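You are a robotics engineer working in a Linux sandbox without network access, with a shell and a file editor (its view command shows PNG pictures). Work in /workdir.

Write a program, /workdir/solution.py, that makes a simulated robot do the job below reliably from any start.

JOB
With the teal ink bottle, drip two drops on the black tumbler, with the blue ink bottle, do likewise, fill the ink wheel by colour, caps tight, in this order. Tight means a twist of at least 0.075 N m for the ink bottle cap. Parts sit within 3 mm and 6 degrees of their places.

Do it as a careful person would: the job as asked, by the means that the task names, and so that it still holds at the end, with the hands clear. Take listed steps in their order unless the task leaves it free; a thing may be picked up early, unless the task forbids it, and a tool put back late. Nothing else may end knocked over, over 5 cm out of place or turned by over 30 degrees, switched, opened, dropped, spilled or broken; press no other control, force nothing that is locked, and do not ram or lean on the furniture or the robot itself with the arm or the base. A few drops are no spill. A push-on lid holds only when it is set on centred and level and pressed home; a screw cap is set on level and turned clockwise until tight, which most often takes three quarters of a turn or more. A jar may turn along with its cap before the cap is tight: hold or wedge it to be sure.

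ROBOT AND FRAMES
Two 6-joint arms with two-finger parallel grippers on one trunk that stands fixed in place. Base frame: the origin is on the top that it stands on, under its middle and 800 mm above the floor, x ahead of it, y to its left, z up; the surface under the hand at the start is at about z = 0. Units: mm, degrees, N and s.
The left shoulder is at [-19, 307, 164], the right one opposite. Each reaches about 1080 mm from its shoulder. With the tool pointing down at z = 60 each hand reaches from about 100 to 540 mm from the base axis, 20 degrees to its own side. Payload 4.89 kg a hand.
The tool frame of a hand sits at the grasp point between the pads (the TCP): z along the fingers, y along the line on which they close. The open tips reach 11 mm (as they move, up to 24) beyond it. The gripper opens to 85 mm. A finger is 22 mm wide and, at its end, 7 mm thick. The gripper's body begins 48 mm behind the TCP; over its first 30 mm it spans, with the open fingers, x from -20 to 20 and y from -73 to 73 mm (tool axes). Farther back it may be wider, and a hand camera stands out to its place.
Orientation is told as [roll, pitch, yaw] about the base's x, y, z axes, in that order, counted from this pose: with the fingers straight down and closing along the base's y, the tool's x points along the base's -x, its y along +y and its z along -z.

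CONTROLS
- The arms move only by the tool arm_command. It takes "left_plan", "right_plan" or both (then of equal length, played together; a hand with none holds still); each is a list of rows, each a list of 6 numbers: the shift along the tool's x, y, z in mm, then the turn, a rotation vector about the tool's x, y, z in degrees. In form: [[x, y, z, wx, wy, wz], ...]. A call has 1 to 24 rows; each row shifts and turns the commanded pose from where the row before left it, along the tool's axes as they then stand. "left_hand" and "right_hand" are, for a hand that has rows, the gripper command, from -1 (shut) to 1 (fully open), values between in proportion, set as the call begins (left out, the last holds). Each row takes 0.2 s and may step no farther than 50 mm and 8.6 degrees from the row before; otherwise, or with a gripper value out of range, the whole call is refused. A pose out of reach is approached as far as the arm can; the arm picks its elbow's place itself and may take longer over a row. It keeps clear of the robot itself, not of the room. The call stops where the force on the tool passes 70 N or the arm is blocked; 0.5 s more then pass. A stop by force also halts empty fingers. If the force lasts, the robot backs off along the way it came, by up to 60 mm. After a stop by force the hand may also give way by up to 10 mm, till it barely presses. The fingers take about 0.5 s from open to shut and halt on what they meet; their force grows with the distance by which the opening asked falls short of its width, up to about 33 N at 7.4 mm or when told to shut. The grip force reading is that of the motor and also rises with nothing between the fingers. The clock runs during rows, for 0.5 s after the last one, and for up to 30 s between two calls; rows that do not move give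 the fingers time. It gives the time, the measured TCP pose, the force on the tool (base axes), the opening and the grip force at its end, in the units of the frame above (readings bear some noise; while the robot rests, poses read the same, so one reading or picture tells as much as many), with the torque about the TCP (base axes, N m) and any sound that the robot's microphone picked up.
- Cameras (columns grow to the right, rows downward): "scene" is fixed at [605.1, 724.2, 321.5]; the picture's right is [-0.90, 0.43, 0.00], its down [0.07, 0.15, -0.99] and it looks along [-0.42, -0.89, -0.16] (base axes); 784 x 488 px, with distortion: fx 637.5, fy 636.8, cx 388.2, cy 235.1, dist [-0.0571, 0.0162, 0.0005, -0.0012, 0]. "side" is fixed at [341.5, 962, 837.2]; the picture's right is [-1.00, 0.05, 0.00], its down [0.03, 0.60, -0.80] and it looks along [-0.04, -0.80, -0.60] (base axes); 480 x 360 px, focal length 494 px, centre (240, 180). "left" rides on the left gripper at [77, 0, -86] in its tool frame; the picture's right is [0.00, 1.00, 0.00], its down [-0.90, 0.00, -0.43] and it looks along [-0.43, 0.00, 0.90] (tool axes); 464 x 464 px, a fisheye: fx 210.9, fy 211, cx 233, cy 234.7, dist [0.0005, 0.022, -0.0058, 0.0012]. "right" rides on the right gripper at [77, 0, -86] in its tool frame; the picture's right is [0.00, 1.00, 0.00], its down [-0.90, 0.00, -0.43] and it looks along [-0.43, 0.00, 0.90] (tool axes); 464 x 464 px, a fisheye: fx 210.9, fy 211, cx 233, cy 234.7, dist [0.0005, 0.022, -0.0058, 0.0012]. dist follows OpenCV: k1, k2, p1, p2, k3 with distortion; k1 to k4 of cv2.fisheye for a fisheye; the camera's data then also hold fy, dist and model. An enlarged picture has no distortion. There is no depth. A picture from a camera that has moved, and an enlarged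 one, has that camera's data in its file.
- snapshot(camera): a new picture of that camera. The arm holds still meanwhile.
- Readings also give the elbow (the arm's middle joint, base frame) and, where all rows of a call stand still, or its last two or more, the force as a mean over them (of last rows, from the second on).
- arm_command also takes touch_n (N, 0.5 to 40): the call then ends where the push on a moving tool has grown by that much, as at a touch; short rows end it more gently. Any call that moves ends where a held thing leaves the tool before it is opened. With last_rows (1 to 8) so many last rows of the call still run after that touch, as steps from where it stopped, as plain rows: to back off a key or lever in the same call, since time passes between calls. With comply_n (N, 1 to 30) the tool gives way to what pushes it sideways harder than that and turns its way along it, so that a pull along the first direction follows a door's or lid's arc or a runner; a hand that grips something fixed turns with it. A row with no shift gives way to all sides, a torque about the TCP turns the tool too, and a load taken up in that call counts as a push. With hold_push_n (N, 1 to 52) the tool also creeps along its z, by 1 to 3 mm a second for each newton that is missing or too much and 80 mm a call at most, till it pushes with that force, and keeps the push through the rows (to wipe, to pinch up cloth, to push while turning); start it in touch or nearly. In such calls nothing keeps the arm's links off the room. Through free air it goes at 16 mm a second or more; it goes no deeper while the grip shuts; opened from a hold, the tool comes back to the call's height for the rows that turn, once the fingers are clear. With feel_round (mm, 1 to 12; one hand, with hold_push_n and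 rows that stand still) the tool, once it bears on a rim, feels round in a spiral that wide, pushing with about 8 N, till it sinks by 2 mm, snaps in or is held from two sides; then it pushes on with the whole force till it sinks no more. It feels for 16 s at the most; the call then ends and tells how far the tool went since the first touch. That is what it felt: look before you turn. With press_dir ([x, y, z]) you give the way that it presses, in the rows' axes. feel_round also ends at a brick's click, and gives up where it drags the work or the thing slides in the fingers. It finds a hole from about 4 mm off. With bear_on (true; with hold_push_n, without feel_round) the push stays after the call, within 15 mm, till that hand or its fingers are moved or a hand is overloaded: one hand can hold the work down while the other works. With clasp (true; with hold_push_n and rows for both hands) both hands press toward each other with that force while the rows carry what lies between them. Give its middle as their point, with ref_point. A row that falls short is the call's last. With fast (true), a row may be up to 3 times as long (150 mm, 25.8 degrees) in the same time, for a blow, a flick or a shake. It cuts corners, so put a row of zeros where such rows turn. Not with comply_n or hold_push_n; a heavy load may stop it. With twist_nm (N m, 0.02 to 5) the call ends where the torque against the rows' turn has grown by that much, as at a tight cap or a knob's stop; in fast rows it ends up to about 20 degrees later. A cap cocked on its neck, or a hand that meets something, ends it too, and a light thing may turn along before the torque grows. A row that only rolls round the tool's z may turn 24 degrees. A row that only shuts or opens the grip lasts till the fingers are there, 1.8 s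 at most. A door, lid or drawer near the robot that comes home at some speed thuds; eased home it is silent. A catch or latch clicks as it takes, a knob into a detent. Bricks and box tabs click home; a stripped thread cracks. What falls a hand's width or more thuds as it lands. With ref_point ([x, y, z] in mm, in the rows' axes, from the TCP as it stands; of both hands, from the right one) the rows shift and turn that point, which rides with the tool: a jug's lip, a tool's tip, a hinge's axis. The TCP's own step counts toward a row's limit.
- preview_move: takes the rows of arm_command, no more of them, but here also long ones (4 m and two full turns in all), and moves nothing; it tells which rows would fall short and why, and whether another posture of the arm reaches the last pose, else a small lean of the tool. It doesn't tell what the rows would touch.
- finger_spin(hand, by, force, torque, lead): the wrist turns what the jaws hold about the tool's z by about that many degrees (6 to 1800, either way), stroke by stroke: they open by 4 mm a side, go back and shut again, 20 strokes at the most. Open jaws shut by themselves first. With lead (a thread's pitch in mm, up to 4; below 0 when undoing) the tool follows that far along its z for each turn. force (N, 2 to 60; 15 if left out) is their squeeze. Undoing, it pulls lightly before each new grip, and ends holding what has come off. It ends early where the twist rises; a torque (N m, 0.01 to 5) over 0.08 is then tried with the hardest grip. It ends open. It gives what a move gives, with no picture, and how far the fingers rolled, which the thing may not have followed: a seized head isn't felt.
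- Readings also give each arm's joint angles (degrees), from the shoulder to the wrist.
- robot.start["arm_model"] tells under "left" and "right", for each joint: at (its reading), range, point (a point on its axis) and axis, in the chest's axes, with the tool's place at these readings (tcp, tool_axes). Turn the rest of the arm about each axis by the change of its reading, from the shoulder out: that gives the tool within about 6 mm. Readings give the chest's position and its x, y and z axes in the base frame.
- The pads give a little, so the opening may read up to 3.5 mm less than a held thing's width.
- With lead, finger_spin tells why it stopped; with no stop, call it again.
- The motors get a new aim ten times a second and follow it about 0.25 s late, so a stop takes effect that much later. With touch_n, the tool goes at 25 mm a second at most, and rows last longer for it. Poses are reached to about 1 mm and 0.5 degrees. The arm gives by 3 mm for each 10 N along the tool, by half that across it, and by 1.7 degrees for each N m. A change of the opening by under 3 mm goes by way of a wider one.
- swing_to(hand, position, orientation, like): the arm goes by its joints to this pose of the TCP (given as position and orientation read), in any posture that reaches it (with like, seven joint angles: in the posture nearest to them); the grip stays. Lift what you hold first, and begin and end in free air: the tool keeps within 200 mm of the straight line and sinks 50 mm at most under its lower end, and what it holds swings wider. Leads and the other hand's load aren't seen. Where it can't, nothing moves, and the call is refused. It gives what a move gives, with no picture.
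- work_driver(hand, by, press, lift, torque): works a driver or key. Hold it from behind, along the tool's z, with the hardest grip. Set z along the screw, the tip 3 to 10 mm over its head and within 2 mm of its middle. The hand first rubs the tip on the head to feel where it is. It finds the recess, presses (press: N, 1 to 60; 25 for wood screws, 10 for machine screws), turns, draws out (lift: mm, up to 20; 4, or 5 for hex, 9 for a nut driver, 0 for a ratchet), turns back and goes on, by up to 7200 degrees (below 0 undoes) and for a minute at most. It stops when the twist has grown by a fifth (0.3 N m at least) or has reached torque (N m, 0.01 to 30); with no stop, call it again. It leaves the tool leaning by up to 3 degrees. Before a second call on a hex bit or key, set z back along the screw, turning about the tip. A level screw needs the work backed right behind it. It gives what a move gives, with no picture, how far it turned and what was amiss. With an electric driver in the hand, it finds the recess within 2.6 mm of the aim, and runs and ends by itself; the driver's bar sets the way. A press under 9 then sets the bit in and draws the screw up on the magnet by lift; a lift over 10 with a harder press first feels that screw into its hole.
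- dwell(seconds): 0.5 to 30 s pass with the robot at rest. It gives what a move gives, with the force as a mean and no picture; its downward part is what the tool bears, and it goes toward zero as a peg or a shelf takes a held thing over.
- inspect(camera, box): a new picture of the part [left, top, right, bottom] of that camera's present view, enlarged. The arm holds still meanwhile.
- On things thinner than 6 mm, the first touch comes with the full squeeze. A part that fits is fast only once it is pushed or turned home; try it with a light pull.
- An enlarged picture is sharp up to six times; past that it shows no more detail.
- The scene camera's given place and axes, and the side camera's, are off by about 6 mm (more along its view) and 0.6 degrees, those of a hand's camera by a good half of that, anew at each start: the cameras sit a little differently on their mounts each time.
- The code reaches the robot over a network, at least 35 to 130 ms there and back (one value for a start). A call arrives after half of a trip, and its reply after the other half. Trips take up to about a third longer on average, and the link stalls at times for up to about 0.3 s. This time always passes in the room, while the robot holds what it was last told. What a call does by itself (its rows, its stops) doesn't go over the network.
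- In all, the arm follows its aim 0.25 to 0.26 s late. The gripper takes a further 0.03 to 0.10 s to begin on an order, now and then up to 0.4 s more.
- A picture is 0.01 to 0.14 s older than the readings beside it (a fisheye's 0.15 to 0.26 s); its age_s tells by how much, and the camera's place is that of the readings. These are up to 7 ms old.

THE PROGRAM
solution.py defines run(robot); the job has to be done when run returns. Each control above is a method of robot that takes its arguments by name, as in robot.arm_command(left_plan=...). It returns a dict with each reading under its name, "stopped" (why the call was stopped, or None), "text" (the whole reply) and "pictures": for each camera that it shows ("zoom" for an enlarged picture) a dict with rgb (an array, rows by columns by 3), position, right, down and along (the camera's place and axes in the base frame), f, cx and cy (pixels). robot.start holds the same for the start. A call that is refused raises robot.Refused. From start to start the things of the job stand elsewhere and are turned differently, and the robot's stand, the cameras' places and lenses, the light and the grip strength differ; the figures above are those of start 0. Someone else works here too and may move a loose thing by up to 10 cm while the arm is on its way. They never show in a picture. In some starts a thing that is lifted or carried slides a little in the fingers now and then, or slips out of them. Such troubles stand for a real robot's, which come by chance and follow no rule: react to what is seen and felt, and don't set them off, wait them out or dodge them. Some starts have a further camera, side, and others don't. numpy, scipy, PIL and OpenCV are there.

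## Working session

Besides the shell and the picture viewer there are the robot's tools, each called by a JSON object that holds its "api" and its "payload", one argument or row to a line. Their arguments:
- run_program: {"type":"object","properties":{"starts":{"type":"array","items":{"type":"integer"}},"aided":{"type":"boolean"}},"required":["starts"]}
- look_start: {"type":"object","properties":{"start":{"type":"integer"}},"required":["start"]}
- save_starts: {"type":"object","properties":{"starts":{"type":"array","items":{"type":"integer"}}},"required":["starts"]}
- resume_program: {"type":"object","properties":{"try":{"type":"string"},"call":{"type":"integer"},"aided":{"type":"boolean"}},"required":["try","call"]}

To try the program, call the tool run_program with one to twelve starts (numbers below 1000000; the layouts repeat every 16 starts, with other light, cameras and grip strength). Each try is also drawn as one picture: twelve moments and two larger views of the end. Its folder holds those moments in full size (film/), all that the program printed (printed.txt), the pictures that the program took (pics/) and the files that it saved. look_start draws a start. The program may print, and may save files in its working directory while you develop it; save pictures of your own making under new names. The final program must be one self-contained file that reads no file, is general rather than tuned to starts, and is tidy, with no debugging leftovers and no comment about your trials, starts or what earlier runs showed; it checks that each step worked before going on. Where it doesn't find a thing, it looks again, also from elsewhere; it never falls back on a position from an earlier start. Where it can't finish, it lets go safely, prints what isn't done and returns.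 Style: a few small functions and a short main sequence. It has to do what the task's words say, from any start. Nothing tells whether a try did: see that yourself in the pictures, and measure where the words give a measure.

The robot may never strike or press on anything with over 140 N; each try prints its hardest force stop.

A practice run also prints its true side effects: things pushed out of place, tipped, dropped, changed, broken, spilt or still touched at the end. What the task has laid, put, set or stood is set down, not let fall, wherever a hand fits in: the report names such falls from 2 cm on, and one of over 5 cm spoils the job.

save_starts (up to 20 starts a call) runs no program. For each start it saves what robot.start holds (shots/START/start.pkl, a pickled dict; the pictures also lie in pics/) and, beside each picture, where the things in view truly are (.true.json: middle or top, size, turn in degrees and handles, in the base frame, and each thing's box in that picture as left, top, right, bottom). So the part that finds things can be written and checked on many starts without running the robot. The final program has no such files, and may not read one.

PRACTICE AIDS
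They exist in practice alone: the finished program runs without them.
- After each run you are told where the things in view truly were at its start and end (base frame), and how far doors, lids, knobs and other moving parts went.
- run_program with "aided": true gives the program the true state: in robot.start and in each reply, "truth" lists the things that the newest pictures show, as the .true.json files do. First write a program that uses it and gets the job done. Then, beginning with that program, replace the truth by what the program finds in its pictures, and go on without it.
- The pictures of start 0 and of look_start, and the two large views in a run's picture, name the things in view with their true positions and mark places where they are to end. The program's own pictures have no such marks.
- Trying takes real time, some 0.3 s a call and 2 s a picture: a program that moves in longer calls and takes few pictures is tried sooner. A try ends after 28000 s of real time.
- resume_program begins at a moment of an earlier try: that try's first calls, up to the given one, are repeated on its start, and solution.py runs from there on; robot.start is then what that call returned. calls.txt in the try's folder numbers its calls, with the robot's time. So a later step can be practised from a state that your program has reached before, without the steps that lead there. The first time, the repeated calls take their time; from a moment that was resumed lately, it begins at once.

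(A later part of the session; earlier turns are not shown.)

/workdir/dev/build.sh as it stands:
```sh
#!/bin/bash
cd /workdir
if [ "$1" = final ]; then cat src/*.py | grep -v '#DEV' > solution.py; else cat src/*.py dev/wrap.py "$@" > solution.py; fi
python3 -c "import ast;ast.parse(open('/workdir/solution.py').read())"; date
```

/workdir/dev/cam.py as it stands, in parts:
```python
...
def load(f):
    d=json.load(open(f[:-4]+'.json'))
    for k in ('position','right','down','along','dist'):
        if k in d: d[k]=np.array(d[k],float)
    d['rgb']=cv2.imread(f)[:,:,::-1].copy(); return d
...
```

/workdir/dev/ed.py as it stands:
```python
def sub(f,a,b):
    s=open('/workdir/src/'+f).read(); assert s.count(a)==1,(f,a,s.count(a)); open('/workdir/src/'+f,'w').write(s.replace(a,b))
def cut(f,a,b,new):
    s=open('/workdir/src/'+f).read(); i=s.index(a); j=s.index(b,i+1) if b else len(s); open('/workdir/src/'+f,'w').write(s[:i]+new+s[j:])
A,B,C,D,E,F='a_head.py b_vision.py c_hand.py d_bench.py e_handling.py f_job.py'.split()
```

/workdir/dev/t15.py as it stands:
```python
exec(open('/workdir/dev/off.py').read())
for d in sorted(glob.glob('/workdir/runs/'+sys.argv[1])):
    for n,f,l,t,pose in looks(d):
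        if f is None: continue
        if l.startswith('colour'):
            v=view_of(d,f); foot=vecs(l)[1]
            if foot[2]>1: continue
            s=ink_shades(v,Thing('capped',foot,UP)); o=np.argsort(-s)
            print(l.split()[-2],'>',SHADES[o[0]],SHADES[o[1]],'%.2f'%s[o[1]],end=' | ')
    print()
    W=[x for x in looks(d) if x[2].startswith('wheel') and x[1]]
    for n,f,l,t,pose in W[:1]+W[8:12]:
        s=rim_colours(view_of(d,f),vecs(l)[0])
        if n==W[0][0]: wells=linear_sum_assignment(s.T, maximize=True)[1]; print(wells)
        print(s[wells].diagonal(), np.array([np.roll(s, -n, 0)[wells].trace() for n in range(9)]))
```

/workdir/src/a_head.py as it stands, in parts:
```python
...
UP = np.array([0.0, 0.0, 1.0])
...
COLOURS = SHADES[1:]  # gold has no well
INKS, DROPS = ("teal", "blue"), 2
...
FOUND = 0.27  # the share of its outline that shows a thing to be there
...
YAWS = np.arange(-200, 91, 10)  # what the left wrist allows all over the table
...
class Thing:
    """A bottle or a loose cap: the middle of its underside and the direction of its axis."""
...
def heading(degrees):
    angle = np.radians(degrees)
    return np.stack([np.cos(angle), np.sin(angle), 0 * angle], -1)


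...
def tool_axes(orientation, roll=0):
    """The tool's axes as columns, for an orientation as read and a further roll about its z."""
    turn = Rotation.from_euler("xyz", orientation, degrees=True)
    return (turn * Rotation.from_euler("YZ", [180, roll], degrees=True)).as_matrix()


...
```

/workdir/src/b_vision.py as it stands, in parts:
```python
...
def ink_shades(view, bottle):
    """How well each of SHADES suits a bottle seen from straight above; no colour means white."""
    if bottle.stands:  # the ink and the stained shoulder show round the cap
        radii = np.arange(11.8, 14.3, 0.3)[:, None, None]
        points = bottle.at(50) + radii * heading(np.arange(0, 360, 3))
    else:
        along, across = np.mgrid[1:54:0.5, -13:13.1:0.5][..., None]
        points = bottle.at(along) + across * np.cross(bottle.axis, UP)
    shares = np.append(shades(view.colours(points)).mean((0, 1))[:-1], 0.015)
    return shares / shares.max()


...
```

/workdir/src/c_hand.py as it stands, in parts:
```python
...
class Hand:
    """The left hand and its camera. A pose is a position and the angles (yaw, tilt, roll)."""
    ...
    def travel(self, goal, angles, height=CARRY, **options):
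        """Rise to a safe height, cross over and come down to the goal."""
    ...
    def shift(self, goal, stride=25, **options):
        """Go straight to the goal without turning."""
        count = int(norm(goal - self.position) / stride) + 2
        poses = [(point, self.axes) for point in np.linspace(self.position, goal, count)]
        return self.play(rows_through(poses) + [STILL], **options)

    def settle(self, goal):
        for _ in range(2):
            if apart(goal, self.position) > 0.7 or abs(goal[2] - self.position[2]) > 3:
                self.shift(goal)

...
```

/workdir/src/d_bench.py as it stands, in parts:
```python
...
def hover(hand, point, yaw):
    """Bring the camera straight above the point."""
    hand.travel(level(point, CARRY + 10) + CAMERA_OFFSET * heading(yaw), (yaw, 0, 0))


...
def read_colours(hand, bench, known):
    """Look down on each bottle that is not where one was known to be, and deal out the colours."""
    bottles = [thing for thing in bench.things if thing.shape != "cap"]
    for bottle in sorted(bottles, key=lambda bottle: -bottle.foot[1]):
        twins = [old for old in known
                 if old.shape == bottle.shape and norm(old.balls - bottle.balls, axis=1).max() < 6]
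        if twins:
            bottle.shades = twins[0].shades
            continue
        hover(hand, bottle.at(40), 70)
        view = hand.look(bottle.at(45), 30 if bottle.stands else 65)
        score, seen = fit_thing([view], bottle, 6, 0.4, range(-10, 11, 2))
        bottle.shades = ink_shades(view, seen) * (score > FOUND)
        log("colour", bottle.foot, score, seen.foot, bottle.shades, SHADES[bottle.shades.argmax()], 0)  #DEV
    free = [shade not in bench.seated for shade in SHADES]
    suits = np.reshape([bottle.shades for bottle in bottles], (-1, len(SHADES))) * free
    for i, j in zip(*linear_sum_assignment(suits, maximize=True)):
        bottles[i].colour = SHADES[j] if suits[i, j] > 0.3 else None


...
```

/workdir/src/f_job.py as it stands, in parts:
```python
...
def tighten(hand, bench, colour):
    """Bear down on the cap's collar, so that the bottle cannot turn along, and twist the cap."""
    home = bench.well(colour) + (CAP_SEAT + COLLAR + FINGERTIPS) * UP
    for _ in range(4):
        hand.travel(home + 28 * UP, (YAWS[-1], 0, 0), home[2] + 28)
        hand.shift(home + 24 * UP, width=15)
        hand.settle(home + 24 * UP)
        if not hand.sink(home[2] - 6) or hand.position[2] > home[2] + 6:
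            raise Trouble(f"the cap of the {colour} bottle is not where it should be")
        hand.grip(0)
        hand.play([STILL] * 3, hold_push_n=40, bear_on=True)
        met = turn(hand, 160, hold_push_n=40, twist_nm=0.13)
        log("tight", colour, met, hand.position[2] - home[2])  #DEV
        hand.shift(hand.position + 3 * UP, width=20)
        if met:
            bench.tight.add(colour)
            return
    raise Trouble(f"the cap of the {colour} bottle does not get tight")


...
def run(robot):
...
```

View /workdir/view/a.png

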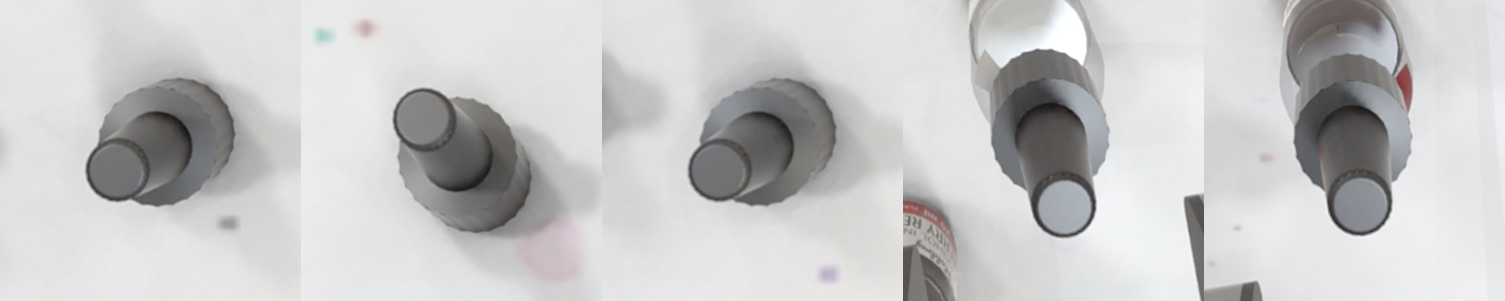

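```bash
cd /workdir && python3 - <<'EE'
exec(open('/workdir/dev/ed.py').read())
sub(B,'np.arange(11.8, 14.3, 0.3)','np.arange(10.7, 14.3, 0.3)')
sub(B,'[:-1], 0.015)','[:-1], 0.01)')
sub(D,' * (score > FOUND)','')
sub(F,'''        hand.travel(home + 28 * UP, (YAWS[-1], 0, 0), home[2] + 28)
        hand.shift(home + 24 * UP, width=15)
        hand.settle(home + 24 * UP)
''','''        hand.travel(home + 28 * UP, (YAWS[-1], 0, 0), home[2] + 28, width=15)
        hand.settle(home + 28 * UP)
''')
sub(F,'3 * UP, width=20)','3 * UP, width=15)')
EE
python3 dev/t15.py '023_*' | grep '>' ; dev/build.sh; cat > dev/mock.py <<'E'
# kinematic dry run to catch plain code errors
exec(open('/workdir/dev/off.py').read())
import pickle,types
time.sleep=lambda s:0
start=pickle.load(open('/workdir/shots/12/start.pkl','rb'))
class R:
    class Refused(Exception): pass
    def __init__(s): s.start=start; s.p=np.array(start['left_position'],float); s.a=tool_axes(start['left_orientation']); s.w=85; s.t=0; s.n=0
    def dwell(s,seconds): return start
    def arm_command(s,left_plan=(),right_plan=(),left_hand=None,**o):
        stop=None; s.n+=1
        if left_hand is not None: s.w=(left_hand+1)*42.5
        for i,r in enumerate(left_plan):
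            assert norm(r[:3])<=50 and (norm(r[3:])<=8.6 or not any(r[:5])),r
            if FAIL and np.random.rand()<FAIL: stop='force'; break
            s.p=s.p+s.a@r[:3]; s.a=s.a@Rotation.from_rotvec(r[3:],degrees=True).as_matrix()
        s.t+=0.2*len(left_plan or right_plan)+0.6
        if 'touch_n' in o and s.w<30: stop='asked'; s.p[2]+=6
        if 'twist_nm' in o: stop='asked'
        ori=(Rotation.from_matrix(s.a)*Rotation.from_euler('Y',180,degrees=True).inv()).as_euler('xyz',degrees=True)
        return dict(left_position=s.p,left_orientation=ori,left_width=max(s.w,15),left_grip_force=4+max(26-s.w,0)*3,stopped=stop)
def survey(hand,bench,offset):
    bench.wheel=np.array([416,-200,20.]); bench.wells=np.arange(9); bench.tumbler=[np.array([350,20,96.]),np.array([350,250,96.])]
    bench.things=[Thing('open' if c in INKS else 'capped',np.array([200+60*(i%2),-100-30*i,0.]),UP,c) for i,c in enumerate(COLOURS) if c not in bench.seated]+[Thing('cap',np.array([150,-150-50*i,0.]),UP) for i in (0,1)]
    bench.things[-1].axis=heading(40)
def locate_wheel(hand,bench): hover(hand,bench.wheel,hand.angles[0])
Hand.look=lambda s,p,h:s
def fit_thing(v,t,*a): return 0.5,t
def blueness(h,top): return np.array([h.squeeze//4.5])
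def log(*a): pass
Spy=lambda r:r
for FAIL in (0,0.001,0.002,0.002,0.004,0.004):
    r=R(); run(r); print(r.t,r.n)
E
python3 dev/mock.py 2>&1 | cut -c1-200
```

```text
white > white gold 0.00 | red > red white 0.14 | teal > teal white 0.04 | orange > orange gold 0.09 | blue > blue white 0.05 | green > green white 0.10 | purple > purple white 0.30 | yellow > yellow gold 0.54 | gold > gold yellow 0.58 | pink > pink white 0.17 | blue > blue white 0.07 | 
white > white gold 0.00 | red > red white 0.11 | teal > teal white 0.05 | orange > orange gold 0.10 | blue > blue white 0.07 | yellow > yellow gold 0.51 | purple > purple white 0.38 | pink > pink white 0.16 | green > green white 0.11 | gold > gold yellow 0.69 | 
white > white gold 0.00 | red > red white 0.13 | teal > teal white 0.04 | blue > blue white 0.07 | yellow > yellow gold 0.50 | purple > purple white 0.23 | orange > orange gold 0.08 | green > green white 0.11 | white > pink white 0.22 | gold > gold yellow 0.65 | 
red > red white 0.14 | white > white gold 0.00 | orange > orange gold 0.10 | teal > teal white 0.05 | blue > blue white 0.05 | green > green white 0.09 | purple > purple white 0.22 | yellow > yellow gold 0.54 | 
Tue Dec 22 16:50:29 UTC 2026
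Done.
544.3999999999995 256
Done.
544.3999999999995 256
Trouble: force
Trouble: force
Done.
570.1999999999997 271
Trouble: force
Trouble: force
Trouble: force
Trouble: force
Not done: tightening the red cap, tightening the orange cap, tightening the yellow cap, tightening the green cap, tightening the teal cap, tightening the blue cap, tightening the purple cap, tightenin
409.2 202
Trouble: force
Trouble: force
Trouble: force
Trouble: force
Not done: tightening the red cap, tightening the orange cap, tightening the yellow cap, tightening the green cap, tightening the teal cap, tightening the blue cap, tightening the purple cap, tightenin
406.6000000000004 210
Trouble: force
Trouble: force
Trouble: force
Trouble: force
Not done: seating the yellow bottle, seating the green bottle, seating the teal bottle, seating the purple bottle, seating the pink bottle, seating the white bottle, tightening the red cap, tightening
303.6000000000003 153
```

{"api": "run_program", "payload": {
  "starts": [34,36,37,38,40,41,42,43],
  "aided": true
}}

```text
start 34: the program ran to its end; ended at 644 s after 397 calls; force stops 0; side effects: none; picture: runs/025_start34/film.png
truly, at the start (base frame, mm): teal ink bottle middle [223.0, -201.0, 43.0], turned -82.0 degrees; black tumbler middle [350.0, 135.0, 96.0], turned 0.0 degrees; blue ink bottle middle [211.0, -258.0, 43.0], turned -70.0 degrees; red ink bottle middle [275.0, -173.0, 43.0], turned 78.0 degrees; orange ink bottle middle [363.0, -347.0, 43.0], turned -89.0 degrees; yellow ink bottle middle [297.0, -229.0, 43.0], turned -81.0 degrees; green ink bottle middle [283.0, -277.0, 43.0], turned -88.0 degrees; purple ink bottle middle [184.0, -313.0, 43.0], turned -62.0 degrees; pink ink bottle middle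 [234.0, -380.0, 43.0], turned 95.0 degrees; white ink bottle middle [187.0, -99.0, 43.0], turned -85.0 degrees; ink bottle cap middle [180.0, -166.0, 17.0], turned -101.0 degrees; ink bottle cap middle [162.0, -233.0, 17.0], turned -90.0 degrees; ink bottle cap middle [363.0, -347.0, 73.0], turned -89.0 degrees; ink bottle cap middle [299.0, -397.0, 73.0], turned -106.0 degrees; ink bottle cap middle [234.0, -380.0, 73.0], turned 95.0 degrees; gold ink bottle middle [299.0, -397.0, 43.0], turned -106.0 degrees
truly, at the end (base frame, mm): teal ink bottle middle [472.0, -220.0, 55.0], turned 172.0 degrees; black tumbler middle [350.0, 134.0, 96.0], turned 0.0 degrees; blue ink bottle middle [447.0, -250.0, 55.0], turned -37.0 degrees; red ink bottle middle [374.0, -164.0, 55.0], turned 108.0 degrees; orange ink bottle middle [408.0, -145.0, 55.0], turned -58.0 degrees; yellow ink bottle middle [446.0, -151.0, 55.0], turned -92.0 degrees; green ink bottle middle [472.0, -181.0, 55.0], turned -172.0 degrees; purple ink bottle middle [408.0, -257.0, 55.0], turned -28.0 degrees; pink ink bottle middle [374.0, -237.0, 55.0], turned 85.0 degrees; white ink bottle middle [361.0, -201.0, 55.0], turned -91.0 degrees; ink bottle cap middle [472.0, -220.0, 85.0], turned 21.0 degrees; ink bottle cap middle [447.0, -250.0, 85.0], turned 126.0 degrees; ink bottle cap middle [408.0, -145.0, 85.0], turned -58.0 degrees; ink bottle cap middle [446.0, -151.0, 85.0], turned -92.0 degrees; ink bottle cap middle [374.0, -164.0, 85.0], turned 108.0 degrees; ink bottle cap middle [472.0, -181.0, 85.0], turned -172.0 degrees
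truly, parts that move: drive socket turns from 0 (shut) to 360 (open) degrees: 345.2 at the start, 345.2 to 8043.8 on the way, 8043.8 at the end; dial turns from 0 (shut) to 355 (open) degrees: 0 at the start, 0 to 0 on the way, 0 at the end
Trouble: the cap of the orange bottle is not where it should be
Done.

start 36: the program ran to its end; ended at 664 s after 387 calls; force stops 0; side effects: none; picture: runs/025_start36/film.png
truly, at the start (base frame, mm): teal ink bottle middle [234.0, -192.0, 43.0], turned 78.0 degrees; black tumbler middle [350.0, 135.0, 96.0], turned 0.0 degrees; blue ink bottle middle [216.0, -271.0, 43.0], turned 101.0 degrees; red ink bottle middle [283.0, -180.0, 43.0], turned -91.0 degrees; orange ink bottle middle [274.0, -247.0, 43.0], turned -70.0 degrees; yellow ink bottle middle [280.0, -330.0, 43.0], turned -169.0 degrees; green ink bottle middle [336.0, -333.0, 43.0], turned 28.0 degrees; purple ink bottle middle [162.0, -320.0, 43.0], turned -80.0 degrees; pink ink bottle middle [213.0, -410.0, 43.0], turned 53.0 degrees; white ink bottle middle [215.0, -142.0, 43.0], turned -111.0 degrees; ink bottle cap middle [162.0, -175.0, 17.0], turned -90.0 degrees; ink bottle cap middle [163.0, -250.0, 17.0], turned -96.0 degrees; ink bottle cap middle [280.0, -330.0, 73.0], turned -169.0 degrees; ink bottle cap middle [274.0, -247.0, 73.0], turned -70.0 degrees; ink bottle cap middle [283.0, -180.0, 73.0], turned -91.0 degrees; ink bottle cap middle [162.0, -320.0, 73.0], turned -80.0 degrees
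truly, at the end (base frame, mm): teal ink bottle middle [473.0, -222.0, 55.0], turned -15.0 degrees; black tumbler middle [350.0, 134.0, 96.0], turned 0.0 degrees; blue ink bottle middle [448.0, -252.0, 55.0], turned 142.0 degrees; red ink bottle middle [376.0, -166.0, 55.0], turned -60.0 degrees; orange ink bottle middle [410.0, -146.0, 55.0], turned -71.0 degrees; yellow ink bottle middle [448.0, -153.0, 55.0], turned 158.0 degrees; green ink bottle middle [473.0, -182.0, 55.0], turned 109.0 degrees; purple ink bottle middle [410.0, -258.0, 55.0], turned -115.0 degrees; pink ink bottle middle [376.0, -239.0, 55.0], turned 65.0 degrees; white ink bottle middle [362.0, -203.0, 55.0], turned -106.0 degrees; ink bottle cap middle [473.0, -222.0, 85.0], turned 60.0 degrees; ink bottle cap middle [448.0, -252.0, 85.0], turned 174.0 degrees; ink bottle cap middle [410.0, -146.0, 85.0], turned -71.0 degrees; ink bottle cap middle [448.0, -153.0, 85.0], turned 158.0 degrees; ink bottle cap middle [376.0, -166.0, 85.0], turned -60.0 degrees; ink bottle cap middle [473.0, -182.0, 85.0], turned 109.0 degrees
truly, parts that move: drive socket turns from 0 (shut) to 360 (open) degrees: 304.7 at the start, 304.7 to 7532.9 on the way, 7532.9 at the end; dial turns from 0 (shut) to 355 (open) degrees: 0 at the start, 0 to 0 on the way, 0 at the end
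Trouble: no loose cap is in sight
Done.

start 37: the program ran to its end; ended at 685 s after 401 calls; force stops 0; side effects: none; picture: runs/025_start37/film.png
truly, at the start (base frame, mm): teal ink bottle middle [224.0, -153.0, 43.0], turned -77.0 degrees; black tumbler middle [350.0, 185.0, 96.0], turned 0.0 degrees; blue ink bottle middle [217.0, -203.0, 43.0], turned -77.0 degrees; red ink bottle middle [243.0, -95.0, 43.0], turned -123.0 degrees; orange ink bottle middle [343.0, -280.0, 43.0], turned -33.0 degrees; yellow ink bottle middle [300.0, -185.0, 43.0], turned -94.0 degrees; green ink bottle middle [261.0, -278.0, 43.0], turned 132.0 degrees; purple ink bottle middle [184.0, -272.0, 43.0], turned -109.0 degrees; pink ink bottle middle [205.0, -361.0, 43.0], turned -116.0 degrees; white ink bottle middle [185.0, -60.0, 43.0], turned -57.0 degrees; ink bottle cap middle [178.0, -122.0, 17.0], turned -96.0 degrees; ink bottle cap middle [172.0, -173.0, 17.0], turned -96.0 degrees; lid middle [535.0, -130.0, 83.0], turned -65.0 degrees; dial middle [550.0, -70.0, 48.0], turned to 0.0 degrees (shut 0.0, open 355.0); green foam arm middle [675.0, -276.0, 175.0], turned -90.0 degrees; lid middle [535.0, -205.0, 83.0], turned -92.0 degrees
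truly, at the end (base frame, mm): teal ink bottle middle [471.0, -171.0, 55.0], turned -173.0 degrees; black tumbler middle [350.0, 184.0, 96.0], turned 180.0 degrees; blue ink bottle middle [445.0, -201.0, 55.0], turned -42.0 degrees; red ink bottle middle [374.0, -114.0, 55.0], turned -92.0 degrees; orange ink bottle middle [408.0, -95.0, 55.0], turned 23.0 degrees; yellow ink bottle middle [446.0, -102.0, 55.0], turned -92.0 degrees; green ink bottle middle [471.0, -132.0, 55.0], turned 30.0 degrees; purple ink bottle middle [407.0, -207.0, 55.0], turned -102.0 degrees; pink ink bottle middle [373.0, -187.0, 55.0], turned -126.0 degrees; white ink bottle middle [360.0, -150.0, 55.0], turned -57.0 degrees; ink bottle cap middle [471.0, -171.0, 85.0], turned 28.0 degrees; ink bottle cap middle [445.0, -201.0, 85.0], turned 142.0 degrees; ink bottle cap middle [408.0, -95.0, 85.0], turned 23.0 degrees; ink bottle cap middle [446.0, -102.0, 85.0], turned -92.0 degrees; ink bottle cap middle [374.0, -114.0, 85.0], turned -92.0 degrees; ink bottle cap middle [471.0, -132.0, 85.0], turned 30.0 degrees
truly, parts that move: dial turns from 0 (shut) to 355 (open) degrees: 0 at the start, 0 to 0 on the way, 0 at the end; drive socket turns from 0 (shut) to 360 (open) degrees: 2806.4 at the start, 2806.4 to 3148.9 on the way, 3148.9 at the end
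Trouble: the cap of the white bottle is not where it should be
Trouble: the cap of the white bottle is not where it should be
Done.

start 38: the program ran to its end; ended at 654 s after 373 calls; force stops 0; side effects: none; picture: runs/025_start38/film.png
truly, at the start (base frame, mm): teal ink bottle middle [211.0, -201.0, 43.0], turned -71.0 degrees; black tumbler middle [350.0, 135.0, 96.0], turned 0.0 degrees; blue ink bottle middle [211.0, -258.0, 43.0], turned -70.0 degrees; red ink bottle middle [289.0, -163.0, 43.0], turned 6.0 degrees; orange ink bottle middle [285.0, -217.0, 43.0], turned 136.0 degrees; yellow ink bottle middle [361.0, -337.0, 43.0], turned -89.0 degrees; green ink bottle middle [270.0, -273.0, 43.0], turned -77.0 degrees; purple ink bottle middle [154.0, -296.0, 43.0], turned -72.0 degrees; pink ink bottle middle [215.0, -377.0, 43.0], turned -105.0 degrees; white ink bottle middle [196.0, -129.0, 43.0], turned -98.0 degrees; ink bottle cap middle [162.0, -175.0, 17.0], turned -90.0 degrees; ink bottle cap middle [162.0, -233.0, 17.0], turned -90.0 degrees; ink bottle cap middle [270.0, -273.0, 73.0], turned -77.0 degrees; lid middle [535.0, -180.0, 83.0], turned -65.0 degrees; ink bottle cap middle [285.0, -217.0, 73.0], turned 136.0 degrees; dial middle [550.0, -120.0, 48.0], turned to 0.0 degrees (shut 0.0, open 355.0)
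truly, at the end (base frame, mm): teal ink bottle middle [471.0, -221.0, 55.0], turned -164.0 degrees; black tumbler middle [350.0, 134.0, 96.0], turned -180.0 degrees; blue ink bottle middle [446.0, -251.0, 55.0], turned -26.0 degrees; red ink bottle middle [374.0, -165.0, 55.0], turned 29.0 degrees; orange ink bottle middle [408.0, -145.0, 55.0], turned 139.0 degrees; yellow ink bottle middle [447.0, -152.0, 55.0], turned -103.0 degrees; green ink bottle middle [472.0, -182.0, 55.0], turned -67.0 degrees; purple ink bottle middle [408.0, -258.0, 55.0], turned -74.0 degrees; pink ink bottle middle [374.0, -239.0, 55.0], turned -112.0 degrees; white ink bottle middle [361.0, -202.0, 55.0], turned -91.0 degrees; ink bottle cap middle [471.0, -221.0, 85.0], turned 41.0 degrees; ink bottle cap middle [446.0, -251.0, 85.0], turned 158.0 degrees; ink bottle cap middle [408.0, -145.0, 85.0], turned 139.0 degrees; ink bottle cap middle [447.0, -152.0, 85.0], turned -103.0 degrees; ink bottle cap middle [374.0, -165.0, 85.0], turned 29.0 degrees; ink bottle cap middle [472.0, -182.0, 85.0], turned -67.0 degrees
truly, parts that move: dial turns from 0 (shut) to 355 (open) degrees: 0 at the start, 0 to 0 on the way, 0 at the end; drive socket turns from 0 (shut) to 360 (open) degrees: 316 at the start, 316 to 8699.6 on the way, 8699.6 at the end
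Trouble: the cap of the teal bottle is not where it should be
Done.

start 40: the program ran to its end; ended at 592 s after 364 calls; force stops 0; side effects: none; picture: runs/025_start40/film.png
truly, at the start (base frame, mm): teal ink bottle middle [215.0, -184.0, 43.0], turned -45.0 degrees; black tumbler middle [350.0, 135.0, 96.0], turned 0.0 degrees; blue ink bottle middle [239.0, -271.0, 43.0], turned 30.0 degrees; red ink bottle middle [305.0, -148.0, 43.0], turned -68.0 degrees; orange ink bottle middle [277.0, -208.0, 43.0], turned -79.0 degrees; yellow ink bottle middle [380.0, -329.0, 43.0], turned -92.0 degrees; green ink bottle middle [282.0, -328.0, 43.0], turned 162.0 degrees; purple ink bottle middle [166.0, -299.0, 43.0], turned -100.0 degrees; pink ink bottle middle [204.0, -391.0, 43.0], turned -164.0 degrees; white ink bottle middle [185.0, -121.0, 43.0], turned -85.0 degrees; ink bottle cap middle [160.0, -182.0, 17.0], turned -64.0 degrees; ink bottle cap middle [162.0, -233.0, 17.0], turned -90.0 degrees; ink bottle cap middle [282.0, -328.0, 73.0], turned 162.0 degrees; ink bottle cap middle [166.0, -299.0, 73.0], turned -100.0 degrees; ink bottle cap middle [277.0, -208.0, 73.0], turned -79.0 degrees; ink bottle cap middle [204.0, -391.0, 73.0], turned -164.0 degrees
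truly, at the end (base frame, mm): teal ink bottle middle [471.0, -221.0, 55.0], turned -138.0 degrees; black tumbler middle [350.0, 134.0, 96.0], turned 1.0 degrees; blue ink bottle middle [446.0, -251.0, 55.0], turned 61.0 degrees; red ink bottle middle [374.0, -165.0, 55.0], turned -30.0 degrees; orange ink bottle middle [408.0, -145.0, 55.0], turned -92.0 degrees; yellow ink bottle middle [446.0, -152.0, 55.0], turned -91.0 degrees; green ink bottle middle [471.0, -182.0, 55.0], turned 113.0 degrees; purple ink bottle middle [407.0, -258.0, 55.0], turned -90.0 degrees; pink ink bottle middle [373.0, -238.0, 55.0], turned -152.0 degrees; white ink bottle middle [360.0, -201.0, 55.0], turned -91.0 degrees; ink bottle cap middle [471.0, -221.0, 85.0], turned 77.0 degrees; ink bottle cap middle [446.0, -251.0, 85.0], turned 141.0 degrees; ink bottle cap middle [408.0, -145.0, 85.0], turned -92.0 degrees; ink bottle cap middle [446.0, -152.0, 85.0], turned -91.0 degrees; ink bottle cap middle [374.0, -165.0, 85.0], turned -30.0 degrees; ink bottle cap middle [471.0, -182.0, 85.0], turned 113.0 degrees
truly, parts that move: drive socket turns from 0 (shut) to 360 (open) degrees: 567.7 at the start, 567.7 to 3347.6 on the way, 3347.6 at the end
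Done.

start 41: the program ran to its end; ended at 701 s after 406 calls; force stops 0; side effects: none; picture: runs/025_start41/film.png
truly, at the start (base frame, mm): teal ink bottle middle [211.0, -204.0, 43.0], turned -61.0 degrees; black tumbler middle [350.0, 135.0, 96.0], turned 0.0 degrees; blue ink bottle middle [215.0, -275.0, 43.0], turned -69.0 degrees; red ink bottle middle [297.0, -177.0, 43.0], turned -90.0 degrees; orange ink bottle middle [276.0, -232.0, 43.0], turned -65.0 degrees; yellow ink bottle middle [277.0, -287.0, 43.0], turned -32.0 degrees; green ink bottle middle [361.0, -341.0, 43.0], turned -106.0 degrees; purple ink bottle middle [179.0, -327.0, 43.0], turned 2.0 degrees; pink ink bottle middle [244.0, -352.0, 43.0], turned 79.0 degrees; white ink bottle middle [240.0, -142.0, 43.0], turned -88.0 degrees; ink bottle cap middle [159.0, -187.0, 17.0], turned -80.0 degrees; ink bottle cap middle [166.0, -252.0, 17.0], turned -89.0 degrees; ink bottle cap middle [179.0, -327.0, 73.0], turned 2.0 degrees; ink bottle cap middle [244.0, -352.0, 73.0], turned 79.0 degrees; ink bottle cap middle [277.0, -287.0, 73.0], turned -32.0 degrees; ink bottle cap middle [299.0, -397.0, 73.0], turned -106.0 degrees
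truly, at the end (base frame, mm): teal ink bottle middle [472.0, -220.0, 55.0], turned -157.0 degrees; black tumbler middle [350.0, 134.0, 96.0], turned -180.0 degrees; blue ink bottle middle [447.0, -250.0, 55.0], turned -43.0 degrees; red ink bottle middle [374.0, -165.0, 55.0], turned -59.0 degrees; orange ink bottle middle [408.0, -145.0, 55.0], turned -64.0 degrees; yellow ink bottle middle [446.0, -151.0, 55.0], turned -48.0 degrees; green ink bottle middle [472.0, -181.0, 55.0], turned -137.0 degrees; purple ink bottle middle [409.0, -257.0, 55.0], turned 6.0 degrees; pink ink bottle middle [375.0, -238.0, 55.0], turned 85.0 degrees; white ink bottle middle [361.0, -201.0, 55.0], turned -90.0 degrees; ink bottle cap middle [472.0, -220.0, 85.0], turned 51.0 degrees; ink bottle cap middle [447.0, -250.0, 85.0], turned -179.0 degrees; ink bottle cap middle [408.0, -145.0, 85.0], turned -64.0 degrees; ink bottle cap middle [446.0, -151.0, 85.0], turned -48.0 degrees; ink bottle cap middle [374.0, -165.0, 85.0], turned -59.0 degrees; ink bottle cap middle [472.0, -181.0, 85.0], turned -137.0 degrees
truly, parts that move: drive socket turns from 0 (shut) to 360 (open) degrees: 337.4 at the start, 337.4 to 7394.6 on the way, 7394.6 at the end; dial turns from 0 (shut) to 355 (open) degrees: 0 at the start, 0 to 0 on the way, 0 at the end
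Trouble: no loose cap is in sight
Trouble: no loose cap is in sight
Done.

start 42: the program ran to its end; ended at 525 s after 317 calls; force stops 0; side effects: none; picture: runs/025_start42/film.png
truly, at the start (base frame, mm): teal ink bottle middle [211.0, -201.0, 43.0], turned -71.0 degrees; black tumbler middle [350.0, 135.0, 96.0], turned 0.0 degrees; blue ink bottle middle [227.0, -276.0, 43.0], turned -69.0 degrees; red ink bottle middle [279.0, -148.0, 43.0], turned -98.0 degrees; orange ink bottle middle [390.0, -333.0, 43.0], turned -44.0 degrees; yellow ink bottle middle [294.0, -239.0, 43.0], turned -122.0 degrees; green ink bottle middle [321.0, -343.0, 43.0], turned 80.0 degrees; purple ink bottle middle [157.0, -302.0, 43.0], turned -97.0 degrees; pink ink bottle middle [187.0, -413.0, 43.0], turned -103.0 degrees; white ink bottle middle [187.0, -132.0, 43.0], turned -86.0 degrees; ink bottle cap middle [162.0, -175.0, 17.0], turned -90.0 degrees; ink bottle cap middle [178.0, -253.0, 17.0], turned -88.0 degrees; ink bottle cap middle [157.0, -302.0, 73.0], turned -97.0 degrees; ink bottle cap middle [279.0, -148.0, 73.0], turned -98.0 degrees; ink bottle cap middle [294.0, -239.0, 73.0], turned -122.0 degrees; ink bottle cap middle [321.0, -343.0, 73.0], turned 80.0 degrees
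truly, at the end (base frame, mm): teal ink bottle middle [470.0, -220.0, 55.0], turned -159.0 degrees; black tumbler middle [350.0, 134.0, 96.0], turned 0.0 degrees; blue ink bottle middle [445.0, -249.0, 55.0], turned -39.0 degrees; red ink bottle middle [372.0, -163.0, 55.0], turned -68.0 degrees; orange ink bottle middle [407.0, -143.0, 55.0], turned -44.0 degrees; yellow ink bottle middle [445.0, -151.0, 55.0], turned -122.0 degrees; green ink bottle middle [470.0, -181.0, 55.0], turned 30.0 degrees; purple ink bottle middle [406.0, -256.0, 55.0], turned -97.0 degrees; pink ink bottle middle [187.0, -413.0, 43.0], turned -102.0 degrees; white ink bottle middle [359.0, -199.0, 55.0], turned -86.0 degrees; ink bottle cap middle [162.0, -175.0, 17.0], turned -90.0 degrees; ink bottle cap middle [178.0, -253.0, 17.0], turned -88.0 degrees; ink bottle cap middle [187.0, -413.0, 73.0], turned -102.0 degrees; ink bottle cap middle [299.0, -397.0, 73.0], turned -106.0 degrees; gold ink bottle middle [299.0, -397.0, 43.0], turned -106.0 degrees; heat gun middle [396.0, -520.0, 28.0], turned 60.0 degrees
truly, parts that move: drive socket turns from 0 (shut) to 360 (open) degrees: 315.4 at the start, 315.4 to 7359.7 on the way, 7359.7 at the end; dial turns from 0 (shut) to 355 (open) degrees: 0 at the start, 0 to 0 on the way, 0 at the end
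Trouble: the fingers have missed
Trouble: the fingers have missed
Trouble: the fingers have missed
Trouble: the fingers have missed
Not done: seating the pink bottle, tightening the red cap, tightening the orange cap, tightening the yellow cap, tightening the green cap, tightening the teal cap, tightening the blue cap, tightening the purple cap, tightening the pink cap, tightening the white cap

start 43: the program ran to its end; ended at 291 s after 172 calls; force stops 0; side effects: none; picture: runs/025_start43/film.png
truly, at the start (base frame, mm): teal ink bottle middle [226.0, -210.0, 43.0], turned -168.0 degrees; black tumbler middle [350.0, 135.0, 96.0], turned 0.0 degrees; blue ink bottle middle [246.0, -271.0, 43.0], turned -169.0 degrees; red ink bottle middle [307.0, -132.0, 43.0], turned -96.0 degrees; orange ink bottle middle [283.0, -209.0, 43.0], turned -87.0 degrees; yellow ink bottle middle [365.0, -324.0, 43.0], turned -105.0 degrees; green ink bottle middle [299.0, -329.0, 43.0], turned -173.0 degrees; purple ink bottle middle [251.0, -320.0, 43.0], turned 98.0 degrees; pink ink bottle middle [165.0, -308.0, 43.0], turned -105.0 degrees; white ink bottle middle [186.0, -119.0, 43.0], turned -52.0 degrees; ink bottle cap middle [159.0, -188.0, 17.0], turned -89.0 degrees; ink bottle cap middle [162.0, -233.0, 17.0], turned -90.0 degrees; ink bottle cap middle [307.0, -132.0, 73.0], turned -96.0 degrees; lid middle [535.0, -180.0, 83.0], turned -65.0 degrees; ink bottle cap middle [283.0, -209.0, 73.0], turned -87.0 degrees; ink bottle cap middle [251.0, -320.0, 73.0], turned 98.0 degrees
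truly, at the end (base frame, mm): teal ink bottle middle [144.0, 4.0, 14.0], turned 61.0 degrees; black tumbler middle [350.0, 134.0, 96.0], turned -1.0 degrees; blue ink bottle middle [246.0, -271.0, 43.0], turned -169.0 degrees; red ink bottle middle [307.0, -132.0, 43.0], turned -96.0 degrees; orange ink bottle middle [283.0, -209.0, 43.0], turned -87.0 degrees; yellow ink bottle middle [365.0, -324.0, 43.0], turned -105.0 degrees; green ink bottle middle [299.0, -329.0, 43.0], turned -173.0 degrees; purple ink bottle middle [251.0, -320.0, 43.0], turned 98.0 degrees; pink ink bottle middle [165.0, -308.0, 43.0], turned -105.0 degrees; white ink bottle middle [186.0, -119.0, 43.0], turned -52.0 degrees; ink bottle cap middle [159.0, -188.0, 17.0], turned -89.0 degrees; ink bottle cap middle [162.0, -233.0, 17.0], turned -90.0 degrees; ink bottle cap middle [299.0, -329.0, 73.0], turned -173.0 degrees; ink bottle cap middle [365.0, -324.0, 73.0], turned -105.0 degrees; ink bottle cap middle [251.0, -320.0, 73.0], turned 98.0 degrees; ink bottle cap middle [299.0, -397.0, 73.0], turned -106.0 degrees
truly, parts that move: drive socket turns from 0 (shut) to 360 (open) degrees: 1300.9 at the start, 1300.9 to 3870.2 on the way, 3870.2 at the end; dial turns from 0 (shut) to 355 (open) degrees: 0 at the start, 0 to 0 on the way, 0 at the end
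Trouble: the teal bottle is not in sight
Trouble: stopped in row 5 (left hand): the held thing left the tool; the commanded pose is now the measured one
Trouble: the teal bottle is not in sight
Trouble: the teal bottle is not in sight
Not done: dripping the teal ink, dripping the blue ink, seating the red bottle, seating the orange bottle, seating the yellow bottle, seating the green bottle, seating the teal bottle, seating the blue bottle, seating the purple bottle, seating the pink bottle, seating the white bottle, tightening the red cap, tightening the orange cap, tightening the yellow cap, tightening the green cap, tightening the teal cap, tightening the blue cap, tightening the purple cap, tightening the pink cap, tightening the white cap
```

```bash
cd /workdir && cat > dev/sm.sh <<'E'
#!/bin/bash
# summary of runs
for d in /workdir/runs/$1; do echo "== $(basename $d) $(grep -o ' t [0-9.]*' $d/log.txt | tail -1)"; awk '/^  #/{n=$1} /^blot/{printf "%s%s ",($2>0.15?"*":""),$3; if($2>0.07&&$2<0.25)printf "(%s) ",$2} /^seat/{printf "%s:%.0f ",substr($2,1,2),$3} /^cap /{printf "CAP%s:%.0f ",substr($2,1,1),$3} /^tight/{printf "T%s%s:%.0f ",substr($2,1,2),($3=="True"?"":"!"),$4} /^TROUBLE/{printf "\n   %s %s\n",n,substr($0,9,70)} /^check/{printf "%s ",$3} END{print ""}' $d/log.txt; done
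E
chmod +x dev/sm.sh; dev/sm.sh '025_*'; for r in 36 41 43; do echo == $r; grep -E '^guess|TROUBLE|^colour' runs/025_start$r/log.txt | sed -E 's/ +/ /g' | cut -c1-150 | awk '/^guess/{if($2<0.12)print; next} /^colour/{print $2,$3,$(NF-1); next} {print}'; done
```

```text
== 025_start34  t 643.7
5.1 4.9 *8.3 11.4 11.3 *14.8 8.0 7.8 *11.1 *14.7 te:-0 bl:-0 wh:-0 re:-0 ye:-0 gr:-0 pu:-0 or:0 pi:-0 CAPt:10 CAPb:10 Tre:0 
   #317 the cap of the orange bottle is not where it should be
Tor:0 Tye:0 Tgr:0 Tte:0 Tbl:0 Tpu:0 Tpi:0 Twh:0 0.39 0.37 0.3 0.3 0.39 0.34 0.41 0.37 0.41 
== 025_start36  t 663.7
7.6 8.2 *8.9 12.1 12.0 *15.0 8.3 8.7 *11.4 *14.0 te:-0 bl:10 wh:0 re:-0 or:-0 pu:-0 ye:-0 gr:-0 pi:-0 CAPt:16 CAPt:10 
   #288 no loose cap is in sight
CAPb:10 Tre:0 Tor:0 Tye:0 Tgr:0 Tte:0 Tbl:0 Tpu:0 Tpi:0 Twh:0 0.37 0.39 0.31 0.28 0.4 0.41 0.4 0.33 0.41 
== 025_start37  t 684.4
6.9 6.6 *11.0 *14.3 6.9 7.1 *10.7 *14.4 te:0 bl:-0 wh:-0 re:0 ye:-0 pu:0 gr:0 or:0 pi:0 CAPt:10 CAPb:10 Tre:0 Tor:0 Tye:0 Tgr:0 Tte:0 Tbl:0 Tpu:0 Tpi:0 
   #350 the cap of the white bottle is not where it should be

   #372 the cap of the white bottle is not where it should be
Twh:0 0.38 0.39 0.35 0.34 0.4 0.45 0.37 0.41 0.45 
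== 025_start38  t 653.9
11.8 11.8 *16.4 *20.9 *11.2 *16.5 te:-0 bl:-0 wh:0 re:-0 or:0 gr:0 pu:-0 ye:-0 pi:-0 CAPt:16 CAPt:15 CAPt:16 CAPt:16 CAPt:16 CAPt:16 CAPt:10 CAPb:17 CAPb:10 Tre:0 Tor:0 Tye:0 Tgr:0 
   #320 the cap of the teal bottle is not where it should be
Tte:0 Tbl:0 Tpu:0 Tpi:0 Twh:0 0.36 0.42 0.34 0.33 0.37 0.35 0.46 0.42 0.44 
== 025_start40  t 591.5
3.9 6.4 6.8 *8.6 11.2 11.4 *13.5 5.9 5.8 *8.1 10.4 10.8 *13.7 te:0 bl:-0 wh:0 re:0 or:-0 pu:-0 gr:-0 ye:-0 pi:-0 CAPt:10 CAPb:10 Tre:0 Tor:0 Tye:0 Tgr:0 Tte:1 Tbl:0 Tpu:0 Tpi:0 Twh:0 0.36 0.38 0.3 0.35 0.41 0.44 0.38 0.39 0.44 
== 025_start41  t 700.9
4.4 4.3 6.6 6.2 7.5 *9.6 *11.9 7.0 6.3 *9.5 11.9 12.0 *14.5 te:1 bl:0 wh:0 re:-0 or:0 ye:0 pu:2 gr:-0 pi:-0 CAPt:10 
   #283 no loose cap is in sight

   #300 no loose cap is in sight
CAPb:10 Tre:0 Tor:0 Tye:0 Tgr:0 Tte:0 Tbl:0 Tpu:0 Tpi:0 Twh:0 0.37 0.38 0.3 0.36 0.43 0.43 0.46 0.35 0.43 
== 025_start42  t 524.9
*7.8 11.4 12.0 *17.2 *6.9 *12.0 te:-0 bl:-0 wh:-0 re:0 ye:-0 pu:0 or:0 gr:0 
   #246 the fingers have missed

   #268 the fingers have missed

   #292 the fingers have missed

   #315 the fingers have missed

== 025_start43  t 291.1

   #43 the teal bottle is not in sight

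   #100 stopped in row 5 (left hand): the held thing left the tool; the comman

   #134 the teal bottle is not in sight

   #170 the teal bottle is not in sight

== 36
guess 0.1 open [ 233.75 -192.5 0. ] [0. 0. 1.]
guess -0.01 cap [ 162.5 -248.75 0. ] [0. 0. 1.]
guess -0.05 open [ 346.25 -445. 0. ] [0. 0. 1.]
guess -0.1 open [ 517.5 -236.25 0. ] [0. 0. 1.]
guess -0.12 capped [ 165. -270. 0.] [0. 0. 1.]
[ 215. white
[ 281.25 red
[ 233.75 teal
[ 273.75 orange
[ 216.25 blue
[ 161.25 purple
[ 278.75 yellow
[ 336.25 green
[ 298.75 gold
[ 213.75 pink
TROUBLE no loose cap is in sight
guess 0.08 cap [ 163.75 -250. 0. ] [0. 0. 1.]
guess -0.04 open [ 346.25 -443.75 0. ] [0. 0. 1.]
guess -0.13 open [ 522.5 -156.25 0. ] [0. 0. 1.]
guess -0.14 capped [ 517.5 -232.5 0. ] [0. 0. 1.]
guess -0.14 capped [367.5 56.25 0. ] [0. 0. 1.]
guess -0.15 capped [352.5 12.5 0. ] [0. 0. 1.]
guess -0.15 cap [ 389.33 -389.95 10.6 ] [-0.71 -0.71 0. ]
guess -0.17 capped [ 516.25 -200. 0. ] [0. 0. 1.]
guess -0.18 open [ 473.75 -420. 0. ] [0. 0. 1.]
guess -0.19 capped [ 398.75 -282.5 0. ] [0. 0. 1.]
guess -0.19 open [ 178.75 -540. 0. ] [0. 0. 1.]
guess -0.19 open [ 306.25 -521.25 0. ] [0. 0. 1.]
guess -0.19 open [ 518.75 -128.75 0. ] [0. 0. 1.]
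guess -0.19 open [ 468.75 -398.75 0. ] [0. 0. 1.]
== 41
guess 0.09 capped [ 300. -173.75 0. ] [0. 0. 1.]
guess 0.09 capped [ 238.75 -141.25 0. ] [0. 0. 1.]
guess 0.08 capped [ 177.5 -327.5 0. ] [0. 0. 1.]
guess -0.04 cap [ 166.25 -251.25 0. ] [0. 0. 1.]
guess -0.08 open [ 347.5 -443.75 0. ] [0. 0. 1.]
guess -0.16 capped [ 518.75 -231.25 0. ] [0. 0. 1.]
guess -0.17 open [ 395. -390. 0.] [0. 0. 1.]
[ 238.75 white
[ 300. red
[ 211.25 teal
[ 276.25 orange
[ 216.25 blue
[ 277.5 yellow
[ 177.5 purple
[ 362.5 green
[ 245. pink
[ 300. gold
TROUBLE no loose cap is in sight
guess -0.02 cap [ 166.25 -251.25 0. ] [0. 0. 1.]
guess -0.08 open [ 346.25 -442.5 0. ] [0. 0. 1.]
guess -0.17 open [ 522.5 -153.75 0. ] [0. 0. 1.]
guess -0.17 open [ 522.5 -237.5 0. ] [0. 0. 1.]
guess -0.17 open [ 471.25 -397.5 0. ] [0. 0. 1.]
guess -0.18 capped [353.75 12.5 0. ] [0. 0. 1.]
guess -0.19 cap [ 388.42 -392.72 10.6 ] [-0.71 -0.71 0. ]
guess -0.2 open [ 308.75 -521.25 0. ] [0. 0. 1.]
guess -0.2 capped [ 167.5 -271.25 0. ] [0. 0. 1.]
guess -0.2 capped [ 516.25 -196.25 0. ] [0. 0. 1.]
guess -0.21 capped [368.75 55. 0. ] [0. 0. 1.]
guess -0.21 capped [ 486.25 -493.75 0. ] [0. 0. 1.]
guess -0.21 capped [ 178.75 -540. 0. ] [0. 0. 1.]
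guess -0.22 open [ 518.75 -127.5 0. ] [0. 0. 1.]
TROUBLE no loose cap is in sight
guess 0.1 cap [ 166.25 -251.25 0. ] [0. 0. 1.]
guess -0.11 open [ 321.46 -492.76 14.2 ] [0.5 0.87 0. ]
guess -0.13 open [ 521.25 -231.25 0. ] [0. 0. 1.]
guess -0.15 open [ 395. -392.5 0. ] [0. 0. 1.]
guess -0.15 open [ 521.25 -272.5 0. ] [0. 0. 1.]
guess -0.16 capped [ 517.5 -138.75 0. ] [0. 0. 1.]
guess -0.18 capped [348.75 21.25 0. ] [0. 0. 1.]
guess -0.18 open [ 478.75 -427.5 0. ] [0. 0. 1.]
guess -0.18 capped [ 517.5 -195. 0. ] [0. 0. 1.]
guess -0.19 open [ 475. -406.25 0. ] [0. 0. 1.]
guess -0.19 open [ 108.75 -360. 0. ] [0. 0. 1.]
guess -0.19 capped [ 183.75 -523.75 0. ] [0. 0. 1.]
guess -0.22 open [ 560. -156.25 0. ] [0. 0. 1.]
guess -0.22 capped [ 500. -523.75 0. ] [0. 0. 1.]
== 43
guess 0.09 capped [ 163.75 -308.75 0. ] [0. 0. 1.]
guess 0.07 open [ 246.25 -271.25 0. ] [0. 0. 1.]
guess -0.01 open [ 225. -211.25 0. ] [0. 0. 1.]
guess -0.05 open [ 346.25 -445. 0. ] [0. 0. 1.]
guess -0.12 open [ 523.75 -157.5 0. ] [0. 0. 1.]
guess -0.13 capped [ 517.5 -232.5 0. ] [0. 0. 1.]
[ 186.25 white
[ 310. red
[ 281.25 orange
[ 246.25 blue
[ 163.75 pink
[ 251.25 purple
[ 366.25 yellow
[ 297.5 green
[ 300. gold
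TROUBLE the teal bottle is not in sight
guess 0.09 open [ 225. -211.25 0. ] [0. 0. 1.]
guess -0.07 open [ 345. -443.75 0. ] [0. 0. 1.]
guess -0.12 open [ 522.5 -156.25 0. ] [0. 0. 1.]
guess -0.14 capped [ 165. -257.5 0. ] [0. 0. 1.]
[ 186.25 white
[ 308.75 red
[ 282.5 orange
[ 225. teal
[ 246.25 blue
[ 163.75 pink
[ 250. purple
[ 366.25 yellow
[ 297.5 green
[ 300. gold
TROUBLE stopped in row 5 (left hand): the held thing left the tool; the commanded pose is now the measured one
guess 0.1 capped [ 163.75 -308.75 0. ] [0. 0. 1.]
guess -0.04 open [ 246.25 -272.5 0. ] [0. 0. 1.]
guess -0.05 cap [181.25 -15. 0. ] [0. 0. 1.]
guess -0.1 open [ 320.93 -492.69 14.2 ] [0.5 0.87 0. ]
guess -0.12 capped [ 517.5 -140. 0. ] [0. 0. 1.]
guess -0.14 capped [ 517.5 -233.75 0. ] [0. 0. 1.]
[ 186.25 white
[ 307.5 red
[ 282.5 orange
[ 163.75 pink
[ 250. purple
[ 366.25 yellow
[ 297.5 green
[ 300. gold
TROUBLE the teal bottle is not in sight
guess 0.08 capped [ 163.75 -310. 0. ] [0. 0. 1.]
guess -0.06 open [ 347.5 -443.75 0. ] [0. 0. 1.]
guess -0.07 cap [178.75 -17.5 0. ] [0. 0. 1.]
guess -0.15 open [ 180. -226.25 0. ] [0. 0. 1.]
guess -0.15 open [ 525. -155. 0.] [0. 0. 1.]
[ 186.25 white
[ 308.75 red
[ 281.25 orange
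[ 246.25 blue
[ 163.75 pink
[ 251.25 purple
[ 366.25 yellow
[ 297.5 green
[ 300. gold
TROUBLE the teal bottle is not in sight
```

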